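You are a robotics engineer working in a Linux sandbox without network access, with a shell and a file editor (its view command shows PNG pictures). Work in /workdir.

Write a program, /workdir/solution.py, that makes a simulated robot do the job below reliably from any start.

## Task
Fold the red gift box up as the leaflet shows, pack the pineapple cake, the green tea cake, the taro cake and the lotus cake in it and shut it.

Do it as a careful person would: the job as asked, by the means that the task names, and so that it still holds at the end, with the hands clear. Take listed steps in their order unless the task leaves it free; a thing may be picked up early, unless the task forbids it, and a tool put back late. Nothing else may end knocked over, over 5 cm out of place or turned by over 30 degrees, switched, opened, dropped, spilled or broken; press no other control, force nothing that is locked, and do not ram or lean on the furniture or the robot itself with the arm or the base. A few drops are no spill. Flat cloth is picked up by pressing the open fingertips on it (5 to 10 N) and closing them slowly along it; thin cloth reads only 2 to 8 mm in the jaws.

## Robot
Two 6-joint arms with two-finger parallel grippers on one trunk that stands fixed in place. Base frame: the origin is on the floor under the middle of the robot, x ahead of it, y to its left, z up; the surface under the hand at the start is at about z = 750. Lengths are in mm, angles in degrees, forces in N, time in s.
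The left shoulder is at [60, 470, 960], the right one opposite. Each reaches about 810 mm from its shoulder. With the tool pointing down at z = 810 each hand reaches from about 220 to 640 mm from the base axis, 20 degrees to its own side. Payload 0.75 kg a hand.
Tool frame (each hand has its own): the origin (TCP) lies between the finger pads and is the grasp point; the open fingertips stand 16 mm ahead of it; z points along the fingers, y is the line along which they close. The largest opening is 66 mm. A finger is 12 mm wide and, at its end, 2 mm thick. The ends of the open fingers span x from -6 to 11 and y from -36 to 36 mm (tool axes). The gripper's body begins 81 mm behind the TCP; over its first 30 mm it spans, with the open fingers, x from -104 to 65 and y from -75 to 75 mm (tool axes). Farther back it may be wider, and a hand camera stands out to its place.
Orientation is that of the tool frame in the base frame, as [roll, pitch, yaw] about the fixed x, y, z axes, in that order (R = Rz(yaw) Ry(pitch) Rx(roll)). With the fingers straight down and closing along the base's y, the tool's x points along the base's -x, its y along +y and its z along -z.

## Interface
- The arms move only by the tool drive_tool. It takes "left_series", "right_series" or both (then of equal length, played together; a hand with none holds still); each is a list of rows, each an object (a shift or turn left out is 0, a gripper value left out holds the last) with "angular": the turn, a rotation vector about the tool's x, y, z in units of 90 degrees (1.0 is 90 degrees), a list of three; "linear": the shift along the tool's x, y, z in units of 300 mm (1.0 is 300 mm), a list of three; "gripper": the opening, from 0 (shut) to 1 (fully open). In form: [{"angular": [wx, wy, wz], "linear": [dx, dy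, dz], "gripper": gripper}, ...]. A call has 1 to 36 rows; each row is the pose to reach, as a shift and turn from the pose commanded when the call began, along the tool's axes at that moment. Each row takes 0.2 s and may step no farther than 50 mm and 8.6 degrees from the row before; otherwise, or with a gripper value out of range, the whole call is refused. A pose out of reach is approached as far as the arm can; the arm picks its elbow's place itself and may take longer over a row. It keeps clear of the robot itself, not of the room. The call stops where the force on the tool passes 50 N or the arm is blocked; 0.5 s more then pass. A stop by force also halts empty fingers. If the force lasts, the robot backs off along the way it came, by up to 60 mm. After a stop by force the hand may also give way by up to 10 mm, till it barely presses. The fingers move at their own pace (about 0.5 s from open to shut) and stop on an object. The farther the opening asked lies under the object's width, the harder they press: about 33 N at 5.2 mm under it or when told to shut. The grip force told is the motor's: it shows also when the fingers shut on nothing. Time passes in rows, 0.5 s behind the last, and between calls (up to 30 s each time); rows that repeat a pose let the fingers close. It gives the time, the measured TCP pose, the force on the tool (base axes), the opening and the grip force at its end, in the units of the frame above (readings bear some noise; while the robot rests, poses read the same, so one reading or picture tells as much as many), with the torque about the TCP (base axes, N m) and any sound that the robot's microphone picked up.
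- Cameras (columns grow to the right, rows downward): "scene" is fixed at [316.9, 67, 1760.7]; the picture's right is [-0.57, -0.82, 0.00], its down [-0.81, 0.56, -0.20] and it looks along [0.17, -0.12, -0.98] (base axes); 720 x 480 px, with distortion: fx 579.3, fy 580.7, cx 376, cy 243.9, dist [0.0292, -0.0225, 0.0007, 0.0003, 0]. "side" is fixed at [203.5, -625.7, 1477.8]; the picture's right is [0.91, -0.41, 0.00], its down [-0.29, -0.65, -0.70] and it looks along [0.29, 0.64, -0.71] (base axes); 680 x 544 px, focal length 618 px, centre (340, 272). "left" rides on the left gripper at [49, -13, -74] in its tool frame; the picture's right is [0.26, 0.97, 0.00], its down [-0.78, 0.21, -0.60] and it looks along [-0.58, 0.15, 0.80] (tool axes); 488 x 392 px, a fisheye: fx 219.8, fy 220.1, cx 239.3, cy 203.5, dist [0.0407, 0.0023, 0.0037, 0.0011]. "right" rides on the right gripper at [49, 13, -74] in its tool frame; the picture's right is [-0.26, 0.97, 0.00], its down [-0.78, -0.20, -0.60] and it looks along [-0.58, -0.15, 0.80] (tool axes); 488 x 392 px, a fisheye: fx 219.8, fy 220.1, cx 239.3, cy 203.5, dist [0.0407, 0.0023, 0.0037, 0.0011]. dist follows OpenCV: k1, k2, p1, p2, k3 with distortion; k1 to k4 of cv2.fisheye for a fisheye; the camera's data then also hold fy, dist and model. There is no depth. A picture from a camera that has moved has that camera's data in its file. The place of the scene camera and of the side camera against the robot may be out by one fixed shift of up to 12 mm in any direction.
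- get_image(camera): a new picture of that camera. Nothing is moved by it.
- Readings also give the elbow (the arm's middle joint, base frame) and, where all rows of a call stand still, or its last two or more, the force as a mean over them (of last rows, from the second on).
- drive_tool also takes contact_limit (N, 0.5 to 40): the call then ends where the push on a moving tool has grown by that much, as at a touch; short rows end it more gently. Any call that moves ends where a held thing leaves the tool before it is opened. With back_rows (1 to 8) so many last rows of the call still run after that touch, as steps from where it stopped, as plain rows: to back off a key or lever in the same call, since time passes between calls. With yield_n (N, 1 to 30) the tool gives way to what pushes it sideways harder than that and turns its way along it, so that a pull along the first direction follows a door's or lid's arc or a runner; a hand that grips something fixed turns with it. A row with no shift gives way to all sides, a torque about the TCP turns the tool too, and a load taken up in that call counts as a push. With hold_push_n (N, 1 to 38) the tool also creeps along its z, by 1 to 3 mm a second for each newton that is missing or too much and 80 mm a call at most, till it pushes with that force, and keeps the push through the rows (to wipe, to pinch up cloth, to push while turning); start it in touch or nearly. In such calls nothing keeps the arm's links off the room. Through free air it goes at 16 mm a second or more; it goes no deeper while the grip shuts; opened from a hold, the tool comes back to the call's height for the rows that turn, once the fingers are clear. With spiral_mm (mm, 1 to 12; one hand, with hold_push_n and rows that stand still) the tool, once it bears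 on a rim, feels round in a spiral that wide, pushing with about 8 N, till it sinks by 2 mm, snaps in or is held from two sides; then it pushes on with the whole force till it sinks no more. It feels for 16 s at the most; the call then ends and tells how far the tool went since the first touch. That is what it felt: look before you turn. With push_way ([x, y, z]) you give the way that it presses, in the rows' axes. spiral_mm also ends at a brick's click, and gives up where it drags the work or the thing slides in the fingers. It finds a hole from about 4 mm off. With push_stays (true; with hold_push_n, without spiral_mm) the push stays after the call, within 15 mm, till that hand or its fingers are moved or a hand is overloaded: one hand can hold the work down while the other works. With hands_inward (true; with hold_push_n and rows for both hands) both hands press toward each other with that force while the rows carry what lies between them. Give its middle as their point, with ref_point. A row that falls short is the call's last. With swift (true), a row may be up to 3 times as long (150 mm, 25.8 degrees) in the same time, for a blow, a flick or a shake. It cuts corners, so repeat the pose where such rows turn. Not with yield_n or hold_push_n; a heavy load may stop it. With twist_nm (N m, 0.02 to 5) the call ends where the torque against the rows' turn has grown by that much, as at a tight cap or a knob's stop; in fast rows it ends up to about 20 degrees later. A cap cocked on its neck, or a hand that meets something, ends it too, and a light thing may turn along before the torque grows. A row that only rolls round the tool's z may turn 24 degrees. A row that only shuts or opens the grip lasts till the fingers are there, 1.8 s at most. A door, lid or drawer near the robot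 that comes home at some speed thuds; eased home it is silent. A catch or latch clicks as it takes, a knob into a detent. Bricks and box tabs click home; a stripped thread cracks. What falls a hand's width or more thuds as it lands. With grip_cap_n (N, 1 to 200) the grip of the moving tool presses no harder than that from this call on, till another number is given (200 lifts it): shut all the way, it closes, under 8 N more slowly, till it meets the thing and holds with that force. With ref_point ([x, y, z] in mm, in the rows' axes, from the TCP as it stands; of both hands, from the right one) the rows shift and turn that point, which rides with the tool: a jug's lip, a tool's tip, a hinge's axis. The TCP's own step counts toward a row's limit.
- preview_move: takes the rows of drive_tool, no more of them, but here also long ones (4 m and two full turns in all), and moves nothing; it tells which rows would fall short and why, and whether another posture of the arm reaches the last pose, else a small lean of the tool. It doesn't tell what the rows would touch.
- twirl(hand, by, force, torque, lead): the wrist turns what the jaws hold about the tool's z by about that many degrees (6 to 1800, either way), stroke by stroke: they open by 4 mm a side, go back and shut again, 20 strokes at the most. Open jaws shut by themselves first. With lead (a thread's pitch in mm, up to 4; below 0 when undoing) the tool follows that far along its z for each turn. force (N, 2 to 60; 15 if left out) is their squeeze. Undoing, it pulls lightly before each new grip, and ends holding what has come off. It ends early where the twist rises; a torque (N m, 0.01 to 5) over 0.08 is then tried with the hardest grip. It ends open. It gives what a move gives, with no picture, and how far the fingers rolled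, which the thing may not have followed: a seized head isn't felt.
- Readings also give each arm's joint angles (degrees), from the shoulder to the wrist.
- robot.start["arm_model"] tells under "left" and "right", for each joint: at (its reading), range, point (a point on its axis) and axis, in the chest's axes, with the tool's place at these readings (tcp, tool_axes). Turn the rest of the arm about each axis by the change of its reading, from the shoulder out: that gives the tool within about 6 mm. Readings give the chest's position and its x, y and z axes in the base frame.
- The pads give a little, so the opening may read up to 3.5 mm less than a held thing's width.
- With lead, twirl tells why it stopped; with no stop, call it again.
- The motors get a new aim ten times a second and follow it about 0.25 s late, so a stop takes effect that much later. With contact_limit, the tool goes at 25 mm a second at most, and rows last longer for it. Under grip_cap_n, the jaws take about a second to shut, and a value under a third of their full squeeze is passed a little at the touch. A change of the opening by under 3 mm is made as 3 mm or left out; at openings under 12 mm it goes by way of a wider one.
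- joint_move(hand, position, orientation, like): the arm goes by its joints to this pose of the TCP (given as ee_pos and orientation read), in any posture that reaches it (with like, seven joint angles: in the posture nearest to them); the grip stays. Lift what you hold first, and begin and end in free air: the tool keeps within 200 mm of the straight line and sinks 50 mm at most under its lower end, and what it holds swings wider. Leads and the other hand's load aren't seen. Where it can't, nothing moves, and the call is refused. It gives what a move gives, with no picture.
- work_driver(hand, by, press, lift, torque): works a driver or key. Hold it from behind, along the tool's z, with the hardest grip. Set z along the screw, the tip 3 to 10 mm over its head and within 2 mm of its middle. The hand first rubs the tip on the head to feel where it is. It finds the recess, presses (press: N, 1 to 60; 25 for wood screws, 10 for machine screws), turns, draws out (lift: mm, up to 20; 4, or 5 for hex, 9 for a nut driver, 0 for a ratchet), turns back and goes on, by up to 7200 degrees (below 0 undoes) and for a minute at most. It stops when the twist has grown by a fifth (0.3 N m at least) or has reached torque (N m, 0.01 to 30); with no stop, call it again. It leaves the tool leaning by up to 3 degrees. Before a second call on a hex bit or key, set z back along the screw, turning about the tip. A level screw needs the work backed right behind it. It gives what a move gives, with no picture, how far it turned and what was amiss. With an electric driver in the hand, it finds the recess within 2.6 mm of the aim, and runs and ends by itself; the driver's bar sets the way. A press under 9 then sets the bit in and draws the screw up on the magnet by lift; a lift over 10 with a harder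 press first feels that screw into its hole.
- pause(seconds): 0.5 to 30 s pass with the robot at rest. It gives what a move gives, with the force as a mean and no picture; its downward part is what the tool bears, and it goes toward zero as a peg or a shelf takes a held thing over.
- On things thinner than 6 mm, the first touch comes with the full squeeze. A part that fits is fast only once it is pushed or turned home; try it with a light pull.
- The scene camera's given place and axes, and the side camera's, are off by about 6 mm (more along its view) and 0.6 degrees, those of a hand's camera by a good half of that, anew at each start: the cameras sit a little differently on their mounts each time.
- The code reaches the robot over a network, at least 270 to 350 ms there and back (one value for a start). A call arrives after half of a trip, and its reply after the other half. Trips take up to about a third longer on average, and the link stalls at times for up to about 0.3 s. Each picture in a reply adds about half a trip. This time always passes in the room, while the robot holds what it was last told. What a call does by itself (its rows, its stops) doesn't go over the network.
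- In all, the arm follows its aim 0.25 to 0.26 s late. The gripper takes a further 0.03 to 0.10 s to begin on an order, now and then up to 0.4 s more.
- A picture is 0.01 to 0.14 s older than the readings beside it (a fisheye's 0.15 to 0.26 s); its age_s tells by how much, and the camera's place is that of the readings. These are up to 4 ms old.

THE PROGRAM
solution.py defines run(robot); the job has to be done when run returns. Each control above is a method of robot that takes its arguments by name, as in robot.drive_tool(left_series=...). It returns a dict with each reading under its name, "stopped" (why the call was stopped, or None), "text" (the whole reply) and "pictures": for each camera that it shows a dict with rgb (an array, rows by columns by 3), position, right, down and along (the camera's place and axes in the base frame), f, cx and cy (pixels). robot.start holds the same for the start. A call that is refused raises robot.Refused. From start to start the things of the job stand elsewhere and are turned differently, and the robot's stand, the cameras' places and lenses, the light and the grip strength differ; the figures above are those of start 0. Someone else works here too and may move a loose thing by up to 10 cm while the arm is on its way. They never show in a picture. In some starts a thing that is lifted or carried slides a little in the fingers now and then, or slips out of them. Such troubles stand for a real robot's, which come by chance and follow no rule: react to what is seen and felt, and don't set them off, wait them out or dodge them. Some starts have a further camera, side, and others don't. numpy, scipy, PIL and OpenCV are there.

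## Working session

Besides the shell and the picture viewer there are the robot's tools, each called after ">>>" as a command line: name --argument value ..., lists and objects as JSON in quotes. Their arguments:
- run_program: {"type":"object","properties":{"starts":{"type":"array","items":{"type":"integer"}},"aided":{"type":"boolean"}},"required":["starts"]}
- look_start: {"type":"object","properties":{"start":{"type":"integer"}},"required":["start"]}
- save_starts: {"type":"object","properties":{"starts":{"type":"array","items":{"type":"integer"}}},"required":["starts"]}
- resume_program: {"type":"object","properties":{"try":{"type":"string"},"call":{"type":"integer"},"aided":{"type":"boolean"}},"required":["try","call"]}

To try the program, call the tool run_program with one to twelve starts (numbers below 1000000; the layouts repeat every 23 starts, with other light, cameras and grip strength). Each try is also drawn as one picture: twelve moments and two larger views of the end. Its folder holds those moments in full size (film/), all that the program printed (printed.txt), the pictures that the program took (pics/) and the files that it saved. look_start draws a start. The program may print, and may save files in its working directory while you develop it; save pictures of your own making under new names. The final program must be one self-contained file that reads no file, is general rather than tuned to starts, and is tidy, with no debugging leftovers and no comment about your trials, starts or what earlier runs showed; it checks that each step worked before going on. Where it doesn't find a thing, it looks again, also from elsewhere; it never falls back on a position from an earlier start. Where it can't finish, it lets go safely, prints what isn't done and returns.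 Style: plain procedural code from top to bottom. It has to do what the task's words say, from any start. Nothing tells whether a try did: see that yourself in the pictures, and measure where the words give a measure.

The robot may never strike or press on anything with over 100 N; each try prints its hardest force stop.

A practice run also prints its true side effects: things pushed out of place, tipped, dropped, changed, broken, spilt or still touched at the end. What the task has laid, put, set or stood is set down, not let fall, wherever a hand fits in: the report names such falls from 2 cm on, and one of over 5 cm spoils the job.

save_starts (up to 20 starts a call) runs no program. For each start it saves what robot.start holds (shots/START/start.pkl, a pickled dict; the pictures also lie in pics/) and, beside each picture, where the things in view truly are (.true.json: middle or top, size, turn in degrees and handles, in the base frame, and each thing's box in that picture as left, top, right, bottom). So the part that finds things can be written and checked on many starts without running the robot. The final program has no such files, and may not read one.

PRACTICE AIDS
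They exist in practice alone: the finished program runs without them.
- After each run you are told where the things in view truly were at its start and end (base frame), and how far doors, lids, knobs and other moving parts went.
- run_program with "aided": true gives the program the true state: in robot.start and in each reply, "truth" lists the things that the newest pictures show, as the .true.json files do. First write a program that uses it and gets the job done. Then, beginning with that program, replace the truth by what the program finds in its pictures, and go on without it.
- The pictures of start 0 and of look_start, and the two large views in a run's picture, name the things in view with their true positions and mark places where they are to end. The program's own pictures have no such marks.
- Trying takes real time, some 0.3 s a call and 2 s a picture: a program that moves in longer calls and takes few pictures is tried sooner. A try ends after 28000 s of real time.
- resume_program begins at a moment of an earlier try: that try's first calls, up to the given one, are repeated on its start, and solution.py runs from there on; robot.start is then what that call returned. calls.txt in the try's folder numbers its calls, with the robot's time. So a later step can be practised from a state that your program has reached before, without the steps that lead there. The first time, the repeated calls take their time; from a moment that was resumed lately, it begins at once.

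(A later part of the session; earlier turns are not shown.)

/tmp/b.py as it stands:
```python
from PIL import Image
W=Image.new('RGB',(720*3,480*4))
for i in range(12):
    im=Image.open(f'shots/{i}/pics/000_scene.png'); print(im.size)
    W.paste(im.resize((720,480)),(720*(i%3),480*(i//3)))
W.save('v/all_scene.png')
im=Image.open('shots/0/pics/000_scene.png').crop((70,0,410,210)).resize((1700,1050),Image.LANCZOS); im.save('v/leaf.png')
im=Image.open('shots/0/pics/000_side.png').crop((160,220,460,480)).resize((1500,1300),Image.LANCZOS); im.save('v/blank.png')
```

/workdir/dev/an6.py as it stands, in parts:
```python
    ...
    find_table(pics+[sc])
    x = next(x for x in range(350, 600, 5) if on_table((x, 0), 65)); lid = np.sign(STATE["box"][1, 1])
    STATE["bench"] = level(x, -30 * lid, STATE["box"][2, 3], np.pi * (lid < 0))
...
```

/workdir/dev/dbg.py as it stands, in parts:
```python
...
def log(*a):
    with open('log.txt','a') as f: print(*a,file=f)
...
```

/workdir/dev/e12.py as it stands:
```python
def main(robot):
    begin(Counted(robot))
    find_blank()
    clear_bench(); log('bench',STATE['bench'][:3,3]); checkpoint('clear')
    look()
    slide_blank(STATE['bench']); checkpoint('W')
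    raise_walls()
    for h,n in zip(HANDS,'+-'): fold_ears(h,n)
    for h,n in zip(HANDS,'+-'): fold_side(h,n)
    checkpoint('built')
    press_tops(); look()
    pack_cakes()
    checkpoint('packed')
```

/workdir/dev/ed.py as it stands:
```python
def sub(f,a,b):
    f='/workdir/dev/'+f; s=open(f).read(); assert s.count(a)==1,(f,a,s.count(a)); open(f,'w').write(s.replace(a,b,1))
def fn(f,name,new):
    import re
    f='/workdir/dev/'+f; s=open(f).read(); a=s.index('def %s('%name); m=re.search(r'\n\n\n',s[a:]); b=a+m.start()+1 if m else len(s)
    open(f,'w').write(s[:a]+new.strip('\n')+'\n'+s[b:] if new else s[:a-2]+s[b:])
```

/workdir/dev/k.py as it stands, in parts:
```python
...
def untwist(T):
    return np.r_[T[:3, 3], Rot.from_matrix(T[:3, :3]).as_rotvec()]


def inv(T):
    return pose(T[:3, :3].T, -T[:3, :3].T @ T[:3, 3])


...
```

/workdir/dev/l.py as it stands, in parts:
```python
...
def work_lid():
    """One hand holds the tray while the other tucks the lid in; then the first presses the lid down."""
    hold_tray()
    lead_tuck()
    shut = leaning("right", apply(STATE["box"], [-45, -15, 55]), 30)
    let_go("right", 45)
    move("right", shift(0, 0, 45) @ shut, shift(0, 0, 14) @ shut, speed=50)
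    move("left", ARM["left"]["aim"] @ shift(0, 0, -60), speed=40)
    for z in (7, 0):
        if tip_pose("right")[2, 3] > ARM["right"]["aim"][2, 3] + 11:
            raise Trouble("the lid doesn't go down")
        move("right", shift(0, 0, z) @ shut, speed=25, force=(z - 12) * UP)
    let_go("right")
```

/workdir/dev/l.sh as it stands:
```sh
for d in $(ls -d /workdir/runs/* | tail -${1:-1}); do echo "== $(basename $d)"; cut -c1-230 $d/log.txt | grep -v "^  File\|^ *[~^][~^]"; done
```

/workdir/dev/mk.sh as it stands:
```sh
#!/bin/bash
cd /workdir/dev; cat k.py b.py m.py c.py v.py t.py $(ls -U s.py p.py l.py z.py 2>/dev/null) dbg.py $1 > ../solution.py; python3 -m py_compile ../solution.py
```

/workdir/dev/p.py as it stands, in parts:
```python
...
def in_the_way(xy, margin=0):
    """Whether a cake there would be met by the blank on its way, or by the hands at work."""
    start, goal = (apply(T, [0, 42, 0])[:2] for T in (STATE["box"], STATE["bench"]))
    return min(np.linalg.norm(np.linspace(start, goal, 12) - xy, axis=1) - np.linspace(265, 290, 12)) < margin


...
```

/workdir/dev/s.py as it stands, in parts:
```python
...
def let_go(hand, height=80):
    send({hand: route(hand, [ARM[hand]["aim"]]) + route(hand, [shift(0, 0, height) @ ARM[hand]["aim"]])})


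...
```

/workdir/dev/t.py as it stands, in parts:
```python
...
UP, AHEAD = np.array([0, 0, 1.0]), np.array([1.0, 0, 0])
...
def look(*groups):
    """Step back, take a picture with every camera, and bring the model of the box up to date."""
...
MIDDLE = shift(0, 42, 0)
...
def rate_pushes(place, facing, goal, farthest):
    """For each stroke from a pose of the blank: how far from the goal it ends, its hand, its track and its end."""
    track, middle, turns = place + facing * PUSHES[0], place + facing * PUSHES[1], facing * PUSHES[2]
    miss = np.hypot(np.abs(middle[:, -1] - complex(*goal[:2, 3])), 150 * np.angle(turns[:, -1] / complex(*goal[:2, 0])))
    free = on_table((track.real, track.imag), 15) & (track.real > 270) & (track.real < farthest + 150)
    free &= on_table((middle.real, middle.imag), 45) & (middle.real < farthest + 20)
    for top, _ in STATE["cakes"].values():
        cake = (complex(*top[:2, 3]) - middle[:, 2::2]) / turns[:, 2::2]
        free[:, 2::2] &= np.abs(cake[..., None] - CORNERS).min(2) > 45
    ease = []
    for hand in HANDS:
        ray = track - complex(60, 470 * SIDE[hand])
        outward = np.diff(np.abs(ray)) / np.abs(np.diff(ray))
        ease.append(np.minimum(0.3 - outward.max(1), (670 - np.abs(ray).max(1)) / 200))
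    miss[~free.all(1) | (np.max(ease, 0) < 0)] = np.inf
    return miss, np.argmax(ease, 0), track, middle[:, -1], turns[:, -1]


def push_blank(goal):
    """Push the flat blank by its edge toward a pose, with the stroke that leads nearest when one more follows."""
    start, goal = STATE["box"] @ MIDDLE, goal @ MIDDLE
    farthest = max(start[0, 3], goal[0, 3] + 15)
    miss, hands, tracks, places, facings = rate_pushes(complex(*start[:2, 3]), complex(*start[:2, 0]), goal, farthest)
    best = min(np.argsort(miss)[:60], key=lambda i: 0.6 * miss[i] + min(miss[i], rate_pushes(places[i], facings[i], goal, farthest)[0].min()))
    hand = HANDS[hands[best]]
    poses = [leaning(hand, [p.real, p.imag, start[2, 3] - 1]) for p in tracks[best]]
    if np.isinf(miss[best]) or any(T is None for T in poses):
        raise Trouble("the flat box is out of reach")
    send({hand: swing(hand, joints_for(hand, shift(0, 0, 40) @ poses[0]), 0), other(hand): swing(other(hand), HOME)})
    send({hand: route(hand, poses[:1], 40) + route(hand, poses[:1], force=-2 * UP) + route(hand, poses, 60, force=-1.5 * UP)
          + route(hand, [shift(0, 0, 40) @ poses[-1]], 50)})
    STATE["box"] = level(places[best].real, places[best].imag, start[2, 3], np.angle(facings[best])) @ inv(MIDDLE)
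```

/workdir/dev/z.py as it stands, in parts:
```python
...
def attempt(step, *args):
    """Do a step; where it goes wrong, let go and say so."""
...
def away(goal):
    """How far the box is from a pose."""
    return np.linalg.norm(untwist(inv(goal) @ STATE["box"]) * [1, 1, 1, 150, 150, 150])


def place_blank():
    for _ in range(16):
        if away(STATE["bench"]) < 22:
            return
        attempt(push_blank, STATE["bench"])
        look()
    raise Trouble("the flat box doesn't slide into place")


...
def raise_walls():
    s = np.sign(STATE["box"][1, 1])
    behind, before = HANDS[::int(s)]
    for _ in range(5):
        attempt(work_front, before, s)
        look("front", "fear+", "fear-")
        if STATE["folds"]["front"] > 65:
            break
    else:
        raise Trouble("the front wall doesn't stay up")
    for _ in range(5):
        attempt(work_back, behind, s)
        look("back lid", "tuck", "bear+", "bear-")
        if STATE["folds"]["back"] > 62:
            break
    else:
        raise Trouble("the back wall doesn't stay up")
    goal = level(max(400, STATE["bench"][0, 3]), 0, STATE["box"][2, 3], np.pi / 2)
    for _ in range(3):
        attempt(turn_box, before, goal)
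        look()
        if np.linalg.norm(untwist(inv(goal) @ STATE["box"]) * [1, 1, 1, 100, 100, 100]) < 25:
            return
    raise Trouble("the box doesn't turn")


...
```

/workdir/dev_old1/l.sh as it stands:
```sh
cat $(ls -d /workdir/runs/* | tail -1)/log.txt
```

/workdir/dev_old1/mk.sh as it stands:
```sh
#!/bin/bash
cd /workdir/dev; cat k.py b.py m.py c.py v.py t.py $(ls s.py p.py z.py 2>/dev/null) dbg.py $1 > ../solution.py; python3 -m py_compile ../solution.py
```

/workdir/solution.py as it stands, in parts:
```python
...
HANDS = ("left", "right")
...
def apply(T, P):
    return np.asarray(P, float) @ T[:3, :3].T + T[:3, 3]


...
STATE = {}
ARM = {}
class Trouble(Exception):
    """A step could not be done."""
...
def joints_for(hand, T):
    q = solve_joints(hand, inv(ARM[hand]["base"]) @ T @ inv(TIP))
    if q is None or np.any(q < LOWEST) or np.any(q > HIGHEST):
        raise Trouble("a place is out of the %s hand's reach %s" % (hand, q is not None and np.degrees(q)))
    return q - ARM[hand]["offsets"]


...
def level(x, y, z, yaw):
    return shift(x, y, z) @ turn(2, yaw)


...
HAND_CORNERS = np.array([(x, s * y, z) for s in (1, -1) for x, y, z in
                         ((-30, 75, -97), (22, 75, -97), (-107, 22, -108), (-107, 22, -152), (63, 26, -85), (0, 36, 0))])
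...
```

View /workdir/v/m.png

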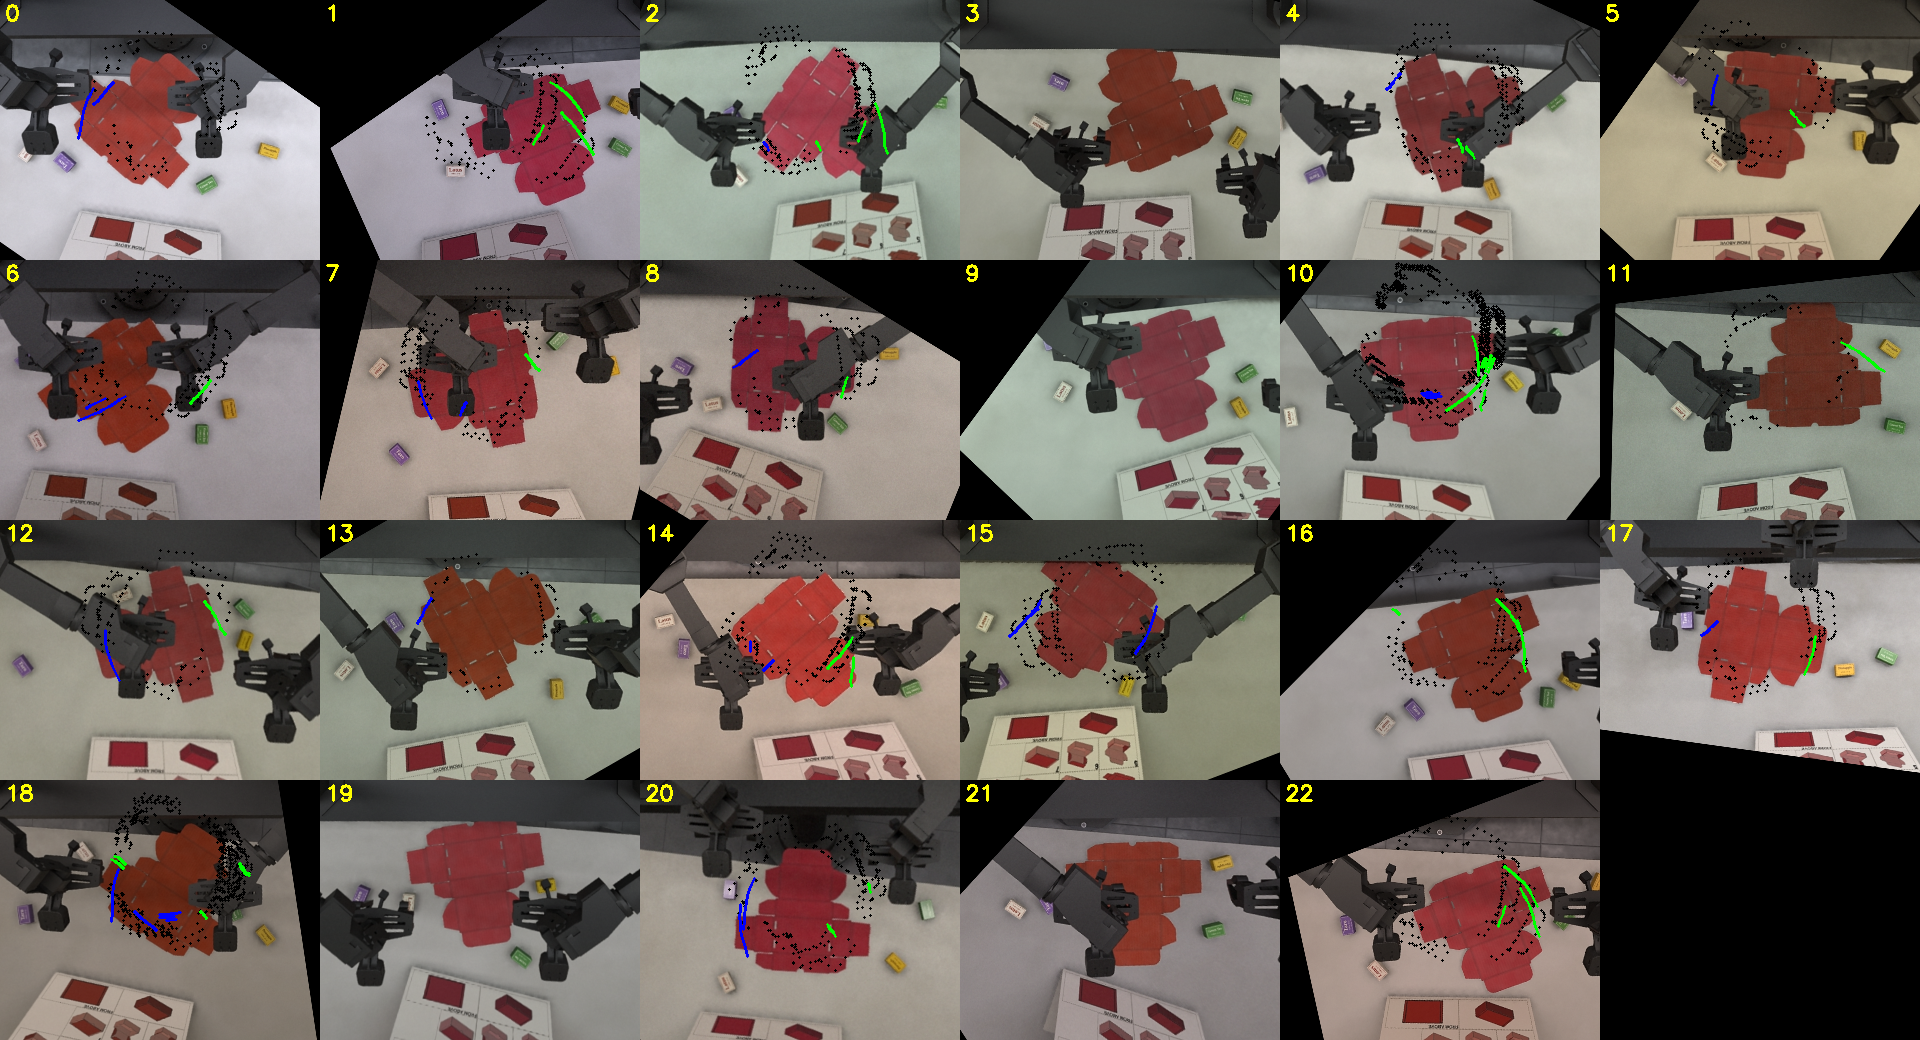

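```bash
cd /workdir/dev; cat > an7.py <<'E'
exec(open('/workdir/solution.py').read())
bad=[]
def send(c,**k): pass
def settle(*a): pass
def go(h,T,g=None):
    command_for(h,T,np.zeros(3))
_cf=command_for
def command_for(h,T,f):
    c=apply(T,HAND_CORNERS)
    if np.any((c[:,0]<215)&(c[:,2]<850)): raise Trouble('plat')
    q=joints_for(h,T); ARM[h].update(wanted=q,aim=T,force=f); return T
for h in HANDS: ARM[h]=dict(base=np.eye(4),offsets=np.zeros(6),grip=0,force=np.zeros(3))
for yaw in (-20,-10,0,10,20):
  print('yaw',yaw)
  for x in range(320,471,25):
    row=[]
    for y in (-90,-60,-30,0,30):
        s=''
        for k,(f,h,folds) in enumerate(((work_front,'right',{}),(work_front,'right',dict(front=28)),(work_back,'left',{}),(work_back,'left',dict(back=3,lid=28)),(turn_box,'right',dict(front=86)))):
            STATE.update(box=level(x,y,748,np.radians(yaw)),folds=folds)
            try: f(h,1 if k<4 else level(max(400,x),0,748,np.pi/2)); s+='.'
            except Trouble as e: s+='p' if 'plat' in str(e) else 'X'
        row.append(s)
    print(x,*row)
E
python3 an7.py | pr -5 -t -w 190 -l 8
```

```text
yaw -20				      yaw -10				    yaw 0				  yaw 10				yaw 20
320 .X..X .X..X .X..X .X..X .X..X     320 ..... ..... ..... ..... .....	    320 ..... ..... ..... ..... .....	  320 ..pp. ..pp. ..pp. ..pp. ..pp.	320 ..pX. ..pp. ..pp. ..pp. ..pp.
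345 ..... ..... .X... .X... .X...     345 ..... ..... ..... ..... .....	    345 ..... ..... ..... ..... .....	  345 ..... ..... ..... ..... .....	345 ..pp. ..pp. ..pp. ..pp. ..pp.
370 ..... ..... ..... ..... .....     370 ..... ..... ..... ..... .....	    370 ..... ..... ..... ..... .....	  370 ..... ..... ..... ..... .....	370 ...X. ...X. ...X. ..... .....
395 ..... ..... ..... ..... .....     395 ..... ..... ..... ..... .....	    395 ..... ..... ..... ..... .....	  395 ..... ..... ..... ..... .....	395 ...X. ..... ..... ..... .....
420 ..X.. ..... ..... ..... .....     420 ..... ..... ..... ..... .....	    420 ..... ..... ..... ..... .....	  420 ..... ..... ..... ..... .....	420 ..... ..... ..... ..... .....
445 ..XX. ..X.. ..... ..... .....     445 ..... ..... ..... ..... .....	    445 ..... ..... ..... ..... .....	  445 ..... ..... ..... ..... .....	445 ..... ..... ..... ..... XX...
470 ..XX. ..XX. ..X.. ..... .....     470 ..XX. ..... ..... ..... .....	    470 ..... ..... ..... ..... .....	  470 ..... ..... ..... ..... XX...	470 ..... ..... ..... XX... XX...
```

```bash
cd /workdir/dev; python3 - <<'E'
from ed import *
sub('t.py','(track.real > 270)','(track.real > 292)')
sub('t.py','0.3 - outward.max(1), (670 - np.abs(ray).max(1)) / 200','0.55 - outward.max(1), (680 - np.abs(ray).max(1)) / 200')
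sub('z.py','range(350, 600, 5) if','range(int(np.clip((STATE["box"] @ MIDDLE)[0, 3] - 25, 362, 405)), 600, 5) if')
sub('z.py','away(STATE["bench"]) < 22','away(STATE["bench"]) < 28')
sub('an6.py','range(350, 600, 5) if','range(int(np.clip((STATE["box"] @ MIDDLE)[0, 3] - 25, 362, 405)), 600, 5) if')
sub('an6.py','>22','>28')
sub('p.py','(apply(T, [0, 42, 0])[:2] for','((T @ MIDDLE)[:2, 3] for')
E
./mk.sh e12.py; python3 an6.py | cut -d' ' -f1,6-
```

```text
0 395 [153, 43, 29, 19] 0.2s
1 405 [255, 135, 45, 39, 17] 0.1s
2 395 [103, 24] 0.1s
3 362 [202, 120, 105, 22] 0.1s
4 377 [60, 37, 24] 0.2s
5 362 [223, 200, 187, 157, 108, 73, 78, 64, 68, 51, 50, 46, 46, 42, 36, 38] 0.9s
6 405 [198, 103, 52, 16] 0.1s
7 394 [44, 25] 0.1s
8 362 [67, 18] 0.0s
9 362 [236, 193, 133, 36, 12] 0.1s
10 371 [223, 171, 155, 99, 93, 62, 42, 37, 38, 29, 35, 19] 0.9s
11 369 [274, 180, 78, 60, 30, 20] 0.3s
12 387 [59, 38, 8] 0.1s
13 362 [83, 32, 21] 0.1s
14 385 [130, 105, 87, 82, 58, 59, 54, 65, 76, 34, 20] 0.9s
15 362 [183, 106, 27] 0.2s
16 403 [209, 132, 113, 21] 0.2s
17 381 [51, 36, 12] 0.1s
18 376 [164, 81, 61, 56, 53, 63, 48, 54, 40, 27] 0.6s
19 362 [225, 225, 248, 191, 127, 107, 61, 62, 47, 45, 38, 35, 34, 29, 25] 0.6s
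20 405 [263, 152, 72, 59, 43, 36, 41, 48, 43, 41, 44, 41, 48, 'the flat box is out of reach'] 1.1s
21 372 [243, 168, 170, 98, 19] 0.2s
22 405 [243, 126, 39, 10] 0.2s
```

```bash
cd /workdir/dev; python3 - <<'E'
from ed import *
sub('t.py','''    best = min(np.argsort(miss)[:60], key=lambda i: 0.6 * miss[i] + min(miss[i], rate_pushes(places[i], facings[i], goal, farthest)[0].min()))
''','''    plans = beam = [(miss[i], i, places[i], facings[i]) for i in np.argsort(miss)[:max(1, np.isfinite(miss).sum())]]
    for toll in (14, 24, 32):
        longer = []
        for _, first, *end in beam:
            further, _, _, *ends = rate_pushes(*end, goal, farthest)
            longer += [(further[i] + toll, first, ends[0][i], ends[1][i]) for i in np.argsort(further)[:6]]
        beam = sorted(longer, key=lambda plan: plan[0])[:100]
        plans = plans + beam
    best = min(plans, key=lambda plan: plan[0] + 0.1 * miss[plan[1]])[1]
''')
sub('t.py','0.55 - outward','0.7 - outward')
sub('t.py','goal[0, 3] + 15)','goal[0, 3] + 25)')
sub('t.py','with the stroke that leads nearest when one more follows','with the first of the few strokes that lead nearest')
E
./mk.sh e12.py; python3 an6.py | cut -d' ' -f1,6-
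```

```text
0 395 [153, 74, 25] 0.8s
1 405 [255, 224, 101, 17] 0.4s
2 395 [103, 23] 0.4s
3 362 [202, 169, 40, 22] 0.4s
4 377 [60, 92, 12] 1.0s
5 362 [223, 174, 94, 119, 14] 1.7s
6 405 [198, 123, 84, 44, 20] 1.1s
7 394 [44, 37, 5] 0.8s
8 362 [67, 14] 0.3s
9 362 [236, 212, 160, 32, 6] 0.5s
10 371 [223, 162, 143, 82, 17] 2.1s
11 369 [274, 181, 167, 97, 10] 1.6s
12 387 [59, 52, 20] 0.5s
13 362 [83, 43, 15] 0.7s
14 385 [130, 94, 80, 35, 2] 2.1s
15 362 [183, 106, 122, 9] 1.7s
16 403 [209, 154, 110, 27] 1.1s
17 381 [51, 37, 7] 0.7s
18 376 [164, 79, 55, 54, 57, 56, 49, 52, 46, 39, 43, 38, 32, 129, 47, 9] 5.9s
19 362 [225, 200, 127, 102, 22] 1.0s
20 405 [263, 169, 77, 73, 53, 8] 2.3s
21 372 [243, 182, 153, 111, 131, 16] 1.3s
22 405 [243, 153, 94, 12] 1.1s
```

```bash
cd /workdir/dev; python3 - <<'E'
from ed import *
sub('t.py','150 * np.angle','200 * np.angle')
sub('z.py','150, 150, 150','200, 200, 200')
sub('z.py','< 28:','< 34:')
sub('z.py','np.linalg.norm(untwist(inv(goal) @ STATE["box"]) * [1, 1, 1, 100, 100, 100]) < 25','away(goal) < 30')
open('z.py','a').write('''

def fold_flaps():
    goal = level(max(430, STATE["bench"][0, 3]), 25, STATE["box"][2, 3], np.pi / 2)
    for _ in range(10):
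        folds = STATE["folds"]
        wings = [(hand, name) for hand, name in zip(HANDS, ("wing+", "wing-")) if folds.get(name, 0) < 72]
        if away(goal) > 25:
            attempt(bring, HANDS[STATE["box"][1, 3] < -40], goal)
            look()
        elif wings and folds["tuck"] < 25:
            attempt(work_wing, *wings[0])
            look("lid", wings[0][1])
        elif folds["tuck"] < 35:
            attempt(work_tuck)
            look("lid tuck")
        else:
            return
    raise Trouble("the lid's flaps don't stay folded")


def shut_lid():
    for _ in range(4):
        fold_flaps()
        pressed = attempt(work_lid)
        look("lid tuck")
        if pressed and STATE["folds"]["lid"] > 78:
            return
    raise Trouble("the lid doesn't stay shut")
''')
sub('l.py','''(z - 12) * UP)
    let_go("right")
''','''(z - 12) * UP)
    let_go("right")
    STATE["folds"].update(lid=90, tuck=90)
''')
open('e12.py','a').write('''    shut_lid(); log('DONE')
''')
E
sed -i 's/HANDS\[STATE\["box"\]\[1, 3\] < -40\]/"left"/' z.py; ./mk.sh e12.py; grep -v "^look\|near\|CHECKP" ../runs/056_start9/log.txt | cut -c1-170 | tail -32
```

```text
>> 201 work_back left
#6 look: back=79 bear+=-34 bear-=-34 lid=-43 | box 362 -22 742 -2 t0
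>> 218 turn_box right
#7 look: bear+=-27 | box 405 2 742 90 t0
>> 232 work_ears left
#8 look: bear+=89 bear-=-32 fear+=78 | box 408 0 742 89 t0
>> 248 work_ears right
#9 look: bear-=89 | box 413 4 742 91 t0
>> 264 work_side left +
#10 look: fear-=79 inner+=24 top+=2 | box 416 2 742 91 t0
>> 279 work_side left +
   ! 296 stopped in row 36 (left hand): the held thing left the tool; the commanded pose is now the measured one
   ! 297 stopped in row 1 (left hand): the held thing left the tool; the commanded pose is now the measured one
   ! 298 stopped in row 7 (left hand): the held thing left the tool; the commanded pose is now the measured one
#11 look: bear+=86 fear+=81 inner+=72 outer+=52 top+=40 | box 411 41 742 89 t0
>> 323 work_side left +
#12 look: bear+=75 fear+=78 inner+=63 outer+=15 top+=36 | box 416 56 742 90 t0
>> 364 work_side left +
TROUBLE a place is out of the right hand's reach [47.5 68.1 18.4  4.2 97.7 48. ] ['work_side:1392', 'square_wall:1002', 'go:773', 'joints_for:286']
#13 trouble:  | box 416 56 742 90 t0
#14 look:  | box 416 56 742 90 t0
Traceback (most recent call last):
  File "solution.py", line 1473, in run
    try: main(robot)
         ~~~~^^^^^^^
  File "solution.py", line 1530, in main
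    for h,n in zip(HANDS,'+-'): fold_side(h,n)
                                ~~~~~~~~~^^^^^
  File "solution.py", line 1412, in fold_side
    raise Trouble("a side wall doesn't click in")
<run_path>.Trouble: a side wall doesn't click in
```

>>> run_program --starts '[13,10]' --aided true

```text
start 13: the program ran to its end; ended at 163 s after 90 calls; force stops 0; side effects: none; picture: runs/063_start13/film.png
truly, at the start (base frame, mm): red gift box middle [399.0, -41.0, 743.0], turned 28.0 degrees; pineapple cake middle [561.0, 215.0, 753.0], turned -177.0 degrees; red gift box inside top [397.0, -38.0, 745.0], turned 28.0 degrees; green tea cake middle [367.0, 319.0, 753.0], turned -52.0 degrees; taro cake middle [366.0, -259.0, 753.0], turned -147.0 degrees; lotus cake middle [503.0, -405.0, 753.0], turned -41.0 degrees; red gift box left front ear middle [340.0, -161.0, 743.0], turned to -0.0 degrees (shut 90.0, open 0.0); red gift box front wall middle [436.0, -112.0, 743.0], turned to 0.0 degrees (shut 90.0, open 0.0); red gift box left outer wall middle [297.0, -94.0, 743.0], turned to -0.0 degrees (shut 90.0, open 0.0); red gift box lid middle [326.0, 100.0, 743.0], turned to -0.0 degrees (shut 90.0, open 0.0); red gift box tuck flap middle [291.0, 167.0, 743.0], turned to -0.0 degrees (shut 90.0, open 0.0); red gift box left wall top middle [271.0, -108.0, 743.0], turned to 0.0 degrees (shut 90.0, open 0.0); red gift box left inner wall middle [245.0, -122.0, 743.0], turned to 0.0 degrees (shut 90.0, open 0.0); red gift box right lid wing middle [410.0, 146.0, 743.0], turned to 0.0 degrees (shut 90.0, open 0.0); red gift box back wall middle [362.0, 30.0, 743.0], turned to -0.0 degrees (shut 90.0, open 0.0); red gift box left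 lid wing middle [240.0, 57.0, 743.0], turned to 0.0 degrees (shut 90.0, open 0.0)
truly, at the end (base frame, mm): red gift box middle [399.0, -41.0, 743.0], turned 28.0 degrees; pineapple cake middle [339.0, 441.0, 753.0], turned -177.0 degrees; red gift box inside top [397.0, -38.0, 745.0], turned 28.0 degrees; green tea cake middle [367.0, 319.0, 753.0], turned -52.0 degrees; taro cake middle [342.0, -301.0, 753.0], turned -146.0 degrees; lotus cake middle [503.0, -405.0, 753.0], turned -41.0 degrees; red gift box right lid wing middle [410.0, 146.0, 743.0], turned to 0.0 degrees (shut 90.0, open 0.0); red gift box left front ear middle [340.0, -161.0, 743.0], turned to -0.0 degrees (shut 90.0, open 0.0); red gift box lid middle [326.0, 100.0, 743.0], turned to -0.0 degrees (shut 90.0, open 0.0); red gift box tuck flap middle [291.0, 167.0, 743.0], turned to -0.0 degrees (shut 90.0, open 0.0); red gift box right back ear middle [459.0, 79.0, 743.0], turned to 0.0 degrees (shut 90.0, open 0.0); red gift box back wall middle [362.0, 30.0, 743.0], turned to -0.0 degrees (shut 90.0, open 0.0); red gift box front wall middle [436.0, -112.0, 743.0], turned to 0.0 degrees (shut 90.0, open 0.0); red gift box left outer wall middle [297.0, -94.0, 743.0], turned to -0.0 degrees (shut 90.0, open 0.0); red gift box left wall top middle [271.0, -108.0, 743.0], turned to 0.0 degrees (shut 90.0, open 0.0); red gift box left inner wall middle [245.0, -122.0, 743.0], turned to 0.0 degrees (shut 90.0, open 0.0)
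truly, parts that move: red gift box left front ear turns from 90 (shut) to 0 (open) degrees: -0 at the start, -0 to -0 on the way, -0 at the end; red gift box front wall turns from 90 (shut) to 0 (open) degrees: 0 at the start, 0 to 0 on the way, 0 at the end; red gift box left outer wall turns from 90 (shut) to 0 (open) degrees: -0 at the start, -0 to -0 on the way, -0 at the end; red gift box lid turns from 90 (shut) to 0 (open) degrees: -0 at the start, -0 to -0 on the way, -0 at the end; red gift box tuck flap turns from 90 (shut) to 0 (open) degrees: -0 at the start, -0 to -0 on the way, -0 at the end; red gift box left wall top turns from 90 (shut) to 0 (open) degrees: 0 at the start, 0 to 0 on the way, 0 at the end; red gift box left inner wall turns from 90 (shut) to 0 (open) degrees: 0 at the start, 0 to 0 on the way, 0 at the end; red gift box right lid wing turns from 90 (shut) to 0 (open) degrees: 0 at the start, 0 to 0 on the way, 0 at the end
EXC

start 10: the program ran to its end; ended at 137 s after 73 calls; force stops 0; side effects: none; picture: runs/063_start10/film.png
truly, at the start (base frame, mm): red gift box middle [355.0, -42.0, 751.0], turned -85.0 degrees; pineapple cake middle [434.0, 206.0, 761.0], turned -139.0 degrees; red gift box inside top [359.0, -42.0, 753.0], turned -85.0 degrees; green tea cake middle [305.0, 324.0, 761.0], turned 130.0 degrees; taro cake middle [466.0, -296.0, 761.0], turned -160.0 degrees; lotus cake middle [537.0, -450.0, 761.0], turned -170.0 degrees; red gift box right inner wall middle [369.0, -216.0, 751.0], turned to 0.0 degrees (shut 90.0, open 0.0); red gift box right wall top middle [367.0, -187.0, 751.0], turned to 0.0 degrees (shut 90.0, open 0.0); red gift box right outer wall middle [364.0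, -157.0, 751.0], turned to -0.0 degrees (shut 90.0, open 0.0); red gift box left front ear middle [268.0, 59.0, 751.0], turned to -0.0 degrees (shut 90.0, open 0.0); red gift box left outer wall middle [346.0, 72.0, 751.0], turned to -0.0 degrees (shut 90.0, open 0.0); red gift box right back ear middle [443.0, -144.0, 751.0], turned to 0.0 degrees (shut 90.0, open 0.0); red gift box right front ear middle [285.0, -157.0, 751.0], turned to -0.0 degrees (shut 90.0, open 0.0); red gift box left wall top middle [344.0, 102.0, 751.0], turned to 0.0 degrees (shut 90.0, open 0.0); red gift box left inner wall middle [341.0, 131.0, 751.0], turned to 0.0 degrees (shut 90.0, open 0.0); red gift box front wall middle [275.0, -49.0, 751.0], turned to 0.0 degrees (shut 90.0, open 0.0)
truly, at the end (base frame, mm): red gift box middle [355.0, -42.0, 751.0], turned -85.0 degrees; pineapple cake middle [427.0, 335.0, 761.0], turned -139.0 degrees; red gift box inside top [359.0, -42.0, 753.0], turned -85.0 degrees; green tea cake middle [305.0, 324.0, 761.0], turned 130.0 degrees; taro cake middle [466.0, -296.0, 761.0], turned -160.0 degrees; lotus cake middle [537.0, -450.0, 761.0], turned -170.0 degrees; red gift box left inner wall middle [341.0, 131.0, 751.0], turned to 0.0 degrees (shut 90.0, open 0.0); red gift box left wall top middle [344.0, 102.0, 751.0], turned to 0.0 degrees (shut 90.0, open 0.0); red gift box right inner wall middle [369.0, -216.0, 751.0], turned to 0.0 degrees (shut 90.0, open 0.0); red gift box right wall top middle [367.0, -187.0, 751.0], turned to 0.0 degrees (shut 90.0, open 0.0); red gift box left outer wall middle [346.0, 72.0, 751.0], turned to -0.0 degrees (shut 90.0, open 0.0); red gift box right outer wall middle [364.0, -157.0, 751.0], turned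 to -0.0 degrees (shut 90.0, open 0.0); red gift box right front ear middle [285.0, -157.0, 751.0], turned to -0.0 degrees (shut 90.0, open 0.0); red gift box left front ear middle [268.0, 59.0, 751.0], turned to -0.0 degrees (shut 90.0, open 0.0); red gift box left back ear middle [426.0, 72.0, 751.0], turned to 0.0 degrees (shut 90.0, open 0.0); red gift box right back ear middle [443.0, -144.0, 751.0], turned to 0.0 degrees (shut 90.0, open 0.0)
truly, parts that move: red gift box right inner wall turns from 90 (shut) to 0 (open) degrees: 0 at the start, 0 to 0 on the way, 0 at the end; red gift box right wall top turns from 90 (shut) to 0 (open) degrees: 0 at the start, 0 to 0 on the way, 0 at the end; red gift box right outer wall turns from 90 (shut) to 0 (open) degrees: -0 at the start, -0 to -0 on the way, -0 at the end; red gift box left front ear turns from 90 (shut) to 0 (open) degrees: -0 at the start, -0 to -0 on the way, -0 at the end; red gift box left outer wall turns from 90 (shut) to 0 (open) degrees: -0 at the start, -0 to -0 on the way, -0 at the end; red gift box right back ear turns from 90 (shut) to 0 (open) degrees: 0 at the start, 0 to 0 on the way, 0 at the end; red gift box right front ear turns from 90 (shut) to 0 (open) degrees: -0 at the start, -0 to -0 on the way, -0 at the end; red gift box left wall top turns from 90 (shut) to 0 (open) degrees: 0 at the start, 0 to 0 on the way, 0 at the end
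EXC
```

```bash
cd /workdir; cat > dev/s.sh <<'E'
#!/bin/bash
# short log: s.sh [n]
/workdir/dev/l.sh ${1:-1} | grep -v "^look\|near\|CHECKP\|held thing left\|^> survey" | sed 's/^#\([0-9]*\) look:/#\1/' | awk '/^>>/{printf "%s ",$0;next}{print}' | sed 's/>> //g' | cut -c1-${2:-190}
E
chmod +x dev/s.sh; dev/s.sh 2
```

```text
== 063_start10
found (2s, 8 pics) p[438. 208.] err [4.1 2.1] 2  g[308. 324.] err [ 2.7 -0.3] 3  t[ 469. -294.] err [3.3 2. ] 1  l[ 542. -445.] err [5.  5.1] -7 
54 park pineapple bench [377.  -30.  750.6]
#0  | box 355 -42 751 -85 t0
Traceback (most recent call last):
NameError: name 'slide_blank' is not defined. Did you mean: 'place_blank'?

== 063_start13
found (2s, 8 pics) p[559. 212.] err [-1.9 -3.3] 0  g[362. 309.] err [ -5.1 -10.2] 1  t[ 361. -255.] err [-5.1  3.5] 1  l[ 497. -407.] err [-5.6 -1.8] 0 
54 park taro 67 park pineapple bench [362.  -30.  742.7]
#0  | box 399 -41 743 28 t0
Traceback (most recent call last):
NameError: name 'slide_blank' is not defined. Did you mean: 'place_blank'?
```

```bash
cd /workdir/dev; sed -i "s/slide_blank(STATE\['bench'\])/place_blank()/" e12.py; ./mk.sh e12.py; python3 -m pyflakes ../solution.py 2>&1 | head -3
```

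```text
python3.13: No module named pyflakes
```

>>> run_program --starts '[13,10]' --aided true

```text
start 13: the program ran to its end; ended at 595 s after 306 calls; force stops 0; side effects: none; picture: runs/064_start13/film.png
truly, at the start (base frame, mm): red gift box middle [399.0, -41.0, 743.0], turned 28.0 degrees; pineapple cake middle [561.0, 215.0, 753.0], turned -177.0 degrees; red gift box inside top [397.0, -38.0, 745.0], turned 28.0 degrees; green tea cake middle [367.0, 319.0, 753.0], turned -52.0 degrees; taro cake middle [366.0, -259.0, 753.0], turned -147.0 degrees; lotus cake middle [503.0, -405.0, 753.0], turned -41.0 degrees; red gift box left front ear middle [340.0, -161.0, 743.0], turned to -0.0 degrees (shut 90.0, open 0.0); red gift box front wall middle [436.0, -112.0, 743.0], turned to 0.0 degrees (shut 90.0, open 0.0); red gift box left outer wall middle [297.0, -94.0, 743.0], turned to -0.0 degrees (shut 90.0, open 0.0); red gift box lid middle [326.0, 100.0, 743.0], turned to -0.0 degrees (shut 90.0, open 0.0); red gift box tuck flap middle [291.0, 167.0, 743.0], turned to -0.0 degrees (shut 90.0, open 0.0); red gift box left wall top middle [271.0, -108.0, 743.0], turned to 0.0 degrees (shut 90.0, open 0.0); red gift box left inner wall middle [245.0, -122.0, 743.0], turned to 0.0 degrees (shut 90.0, open 0.0); red gift box right lid wing middle [410.0, 146.0, 743.0], turned to 0.0 degrees (shut 90.0, open 0.0); red gift box back wall middle [362.0, 30.0, 743.0], turned to -0.0 degrees (shut 90.0, open 0.0); red gift box left lid wing middle [240.0, 57.0, 743.0], turned to 0.0 degrees (shut 90.0, open 0.0)
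truly, at the end (base frame, mm): red gift box middle [396.0, 7.0, 743.0], turned 88.0 degrees; pineapple cake middle [343.0, 441.0, 753.0], turned -177.0 degrees; red gift box inside top [392.0, 7.0, 745.0], turned 88.0 degrees; green tea cake middle [367.0, 319.0, 753.0], turned -52.0 degrees; taro cake middle [344.0, -301.0, 753.0], turned -147.0 degrees; lotus cake middle [503.0, -405.0, 753.0], turned -41.0 degrees; red gift box right lid wing middle [291.0, 107.0, 825.0], turned to 1.2 degrees (shut 90.0, open 0.0); red gift box left lid wing middle [283.0, -85.0, 825.0], turned to 1.2 degrees (shut 90.0, open 0.0); red gift box right back ear middle [362.0, 103.0, 772.0], turned to 66.7 degrees (shut 90.0, open 0.0); red gift box left inner wall middle [389.0, -167.0, 744.0], turned to -0.0 degrees (shut 90.0, open 0.0); red gift box left back ear middle [322.0, -96.0, 765.0], turned to -28.6 degrees (shut 90.0, open 0.0); red gift box right front ear middle [439.0, 101.0, 772.0], turned to 61.4 degrees (shut 90.0, open 0.0); red gift box right inner wall middle [403.0, 181.0, 743.0], turned to 0.0 degrees (shut 90.0, open 0.0); red gift box left wall top middle [390.0, -138.0, 744.0], turned to -0.0 degrees (shut 90.0, open 0.0); red gift box right wall top middle [402.0, 152.0, 743.0], turned to 0.0 degrees (shut 90.0, open 0.0); red gift box left front ear middle [461.0, -102.0, 766.0], turned to -27.0 degrees (shut 90.0, open 0.0)
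truly, parts that move: red gift box left front ear turns from 90 (shut) to 0 (open) degrees: -0 at the start, -52.9 to 0.1 on the way, -27 at the end; red gift box front wall turns from 90 (shut) to 0 (open) degrees: 0 at the start, -0.1 to 155.2 on the way, 78.7 at the end; red gift box left outer wall turns from 90 (shut) to 0 (open) degrees: -0 at the start, -0 to 1 on the way, 0.3 at the end; red gift box lid turns from 90 (shut) to 0 (open) degrees: -0 at the start, -94.8 to 59.4 on the way, -43.5 at the end; red gift box tuck flap turns from 90 (shut) to 0 (open) degrees: -0 at the start, -0 to 33 on the way, 7.7 at the end; red gift box left wall top turns from 90 (shut) to 0 (open) degrees: 0 at the start, 0 to 0 on the way, -0 at the end; red gift box left inner wall turns from 90 (shut) to 0 (open) degrees: 0 at the start, 0 to 0 on the way, -0 at the end; red gift box right lid wing turns from 90 (shut) to 0 (open) degrees: 0 at the start, 0 to 1.3 on the way, 1.2 at the end
work_ears: a place is out of the right hand's reach [47.1 39.1 97.  13.1 13.2 39.4]
work_ears: a place is out of the right hand's reach [47.  38.5 97.9 16.7 13.9 35.9]
work_ears: a place is out of the right hand's reach [47.1 38.6 97.7 16.2 13.9 36.4]
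work_ears: a place is out of the right hand's reach [47.3 38.6 97.6 15.8 13.9 36.9]
EXC

start 10: the program ran to its end; ended at 565 s after 318 calls; force stops 11, the hardest at 70 N; side effects: none; picture: runs/064_start10/film.png
truly, at the start (base frame, mm): red gift box middle [355.0, -42.0, 751.0], turned -85.0 degrees; pineapple cake middle [434.0, 206.0, 761.0], turned -139.0 degrees; red gift box inside top [359.0, -42.0, 753.0], turned -85.0 degrees; green tea cake middle [305.0, 324.0, 761.0], turned 130.0 degrees; taro cake middle [466.0, -296.0, 761.0], turned -160.0 degrees; lotus cake middle [537.0, -450.0, 761.0], turned -170.0 degrees; red gift box right inner wall middle [369.0, -216.0, 751.0], turned to 0.0 degrees (shut 90.0, open 0.0); red gift box right wall top middle [367.0, -187.0, 751.0], turned to 0.0 degrees (shut 90.0, open 0.0); red gift box right outer wall middle [364.0, -157.0, 751.0], turned to -0.0 degrees (shut 90.0, open 0.0); red gift box left front ear middle [268.0, 59.0, 751.0], turned to -0.0 degrees (shut 90.0, open 0.0); red gift box left outer wall middle [346.0, 72.0, 751.0], turned to -0.0 degrees (shut 90.0, open 0.0); red gift box right back ear middle [443.0, -144.0, 751.0], turned to 0.0 degrees (shut 90.0, open 0.0); red gift box right front ear middle [285.0, -157.0, 751.0], turned to -0.0 degrees (shut 90.0, open 0.0); red gift box left wall top middle [344.0, 102.0, 751.0], turned to 0.0 degrees (shut 90.0, open 0.0); red gift box left inner wall middle [341.0, 131.0, 751.0], turned to 0.0 degrees (shut 90.0, open 0.0); red gift box front wall middle [275.0, -49.0, 751.0], turned to 0.0 degrees (shut 90.0, open 0.0)
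truly, at the end (base frame, mm): red gift box middle [312.0, 10.0, 752.0], turned -4.0 degrees; pineapple cake middle [427.0, 333.0, 761.0], turned -139.0 degrees; red gift box inside top [313.0, 14.0, 753.0], turned -4.0 degrees; green tea cake middle [296.0, 344.0, 761.0], turned 141.0 degrees; taro cake middle [466.0, -296.0, 761.0], turned -160.0 degrees; lotus cake middle [537.0, -450.0, 761.0], turned -170.0 degrees; red gift box lid middle [324.0, 169.0, 752.0], turned to 0.0 degrees (shut 90.0, open 0.0); red gift box left lid wing middle [228.0, 177.0, 752.0], turned to 0.1 degrees (shut 90.0, open 0.0); red gift box tuck flap middle [329.0, 244.0, 752.0], turned to 0.0 degrees (shut 90.0, open 0.0); red gift box back wall middle [318.0, 90.0, 752.0], turned to -0.0 degrees (shut 90.0, open 0.0); red gift box front wall middle [307.0, -70.0, 752.0], turned to -0.0 degrees (shut 90.0, open 0.0); red gift box left back ear middle [210.0, 97.0, 751.0], turned to -0.0 degrees (shut 90.0, open 0.0); red gift box right lid wing middle [420.0, 163.0, 752.0], turned to 0.0 degrees (shut 90.0, open 0.0); red gift box left front ear middle [198.0, -61.0, 751.0], turned to -0.0 degrees (shut 90.0, open 0.0); red gift box right front ear middle [415.0, -77.0, 752.0], turned to 0.4 degrees (shut 90.0, open 0.0); red gift box right back ear middle [426.0, 81.0, 752.0], turned to 0.0 degrees (shut 90.0, open 0.0)
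truly, parts that move: red gift box right inner wall turns from 90 (shut) to 0 (open) degrees: 0 at the start, 0 to 0 on the way, 0 at the end; red gift box right wall top turns from 90 (shut) to 0 (open) degrees: 0 at the start, 0 to 0 on the way, 0 at the end; red gift box right outer wall turns from 90 (shut) to 0 (open) degrees: -0 at the start, -0 to -0 on the way, -0 at the end; red gift box left front ear turns from 90 (shut) to 0 (open) degrees: -0 at the start, -0 to -0 on the way, -0 at the end; red gift box left outer wall turns from 90 (shut) to 0 (open) degrees: -0 at the start, -0.5 to -0 on the way, -0.5 at the end; red gift box right back ear turns from 90 (shut) to 0 (open) degrees: 0 at the start, 0 to 0 on the way, 0 at the end; red gift box right front ear turns from 90 (shut) to 0 (open) degrees: -0 at the start, -0 to 0.4 on the way, 0.4 at the end; red gift box left wall top turns from 90 (shut) to 0 (open) degrees: 0 at the start, 0 to 0 on the way, 0 at the end
push_blank: stopped in row 14 (left hand): the force on the tool passed its limit at 64 N (the readings are from after the stop); the commanded pose is now the measured one
push_blank: stopped in row 14 (left hand): the force on the tool passed its limit at 59 N (the readings are from after the stop); the commanded pose is now the measured one
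push_blank: stopped in row 13 (left hand): the force on the tool passed its limit at 64 N (the readings are from after the stop); the commanded pose is now the measured one
push_blank: stopped in row 14 (left hand): the force on the tool passed its limit at 59 N (the readings are from after the stop); the commanded pose is now the measured one
push_blank: stopped in row 13 (left hand): the force on the tool passed its limit at 58 N (the readings are from after the stop); the commanded pose is now the measured one
push_blank: stopped in row 13 (left hand): the force on the tool passed its limit at 63 N (the readings are from after the stop); the commanded pose is now the measured one
push_blank: stopped in row 13 (left hand): the force on the tool passed its limit at 62 N (the readings are from after the stop); the commanded pose is now the measured one
push_blank: stopped in row 13 (left hand): the force on the tool passed its limit at 65 N (the readings are from after the stop); the commanded pose is now the measured one
push_blank: stopped in row 14 (left hand): the force on the tool passed its limit at 68 N (the readings are from after the stop); the commanded pose is now the measured one
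push_blank: stopped in row 13 (left hand): the force on the tool passed its limit at 61 N (the readings are from after the stop); the commanded pose is now the measured one
push_blank: stopped in row 13 (left hand): the force on the tool passed its limit at 70 N (the readings are from after the stop); the commanded pose is now the measured one
EXC
```

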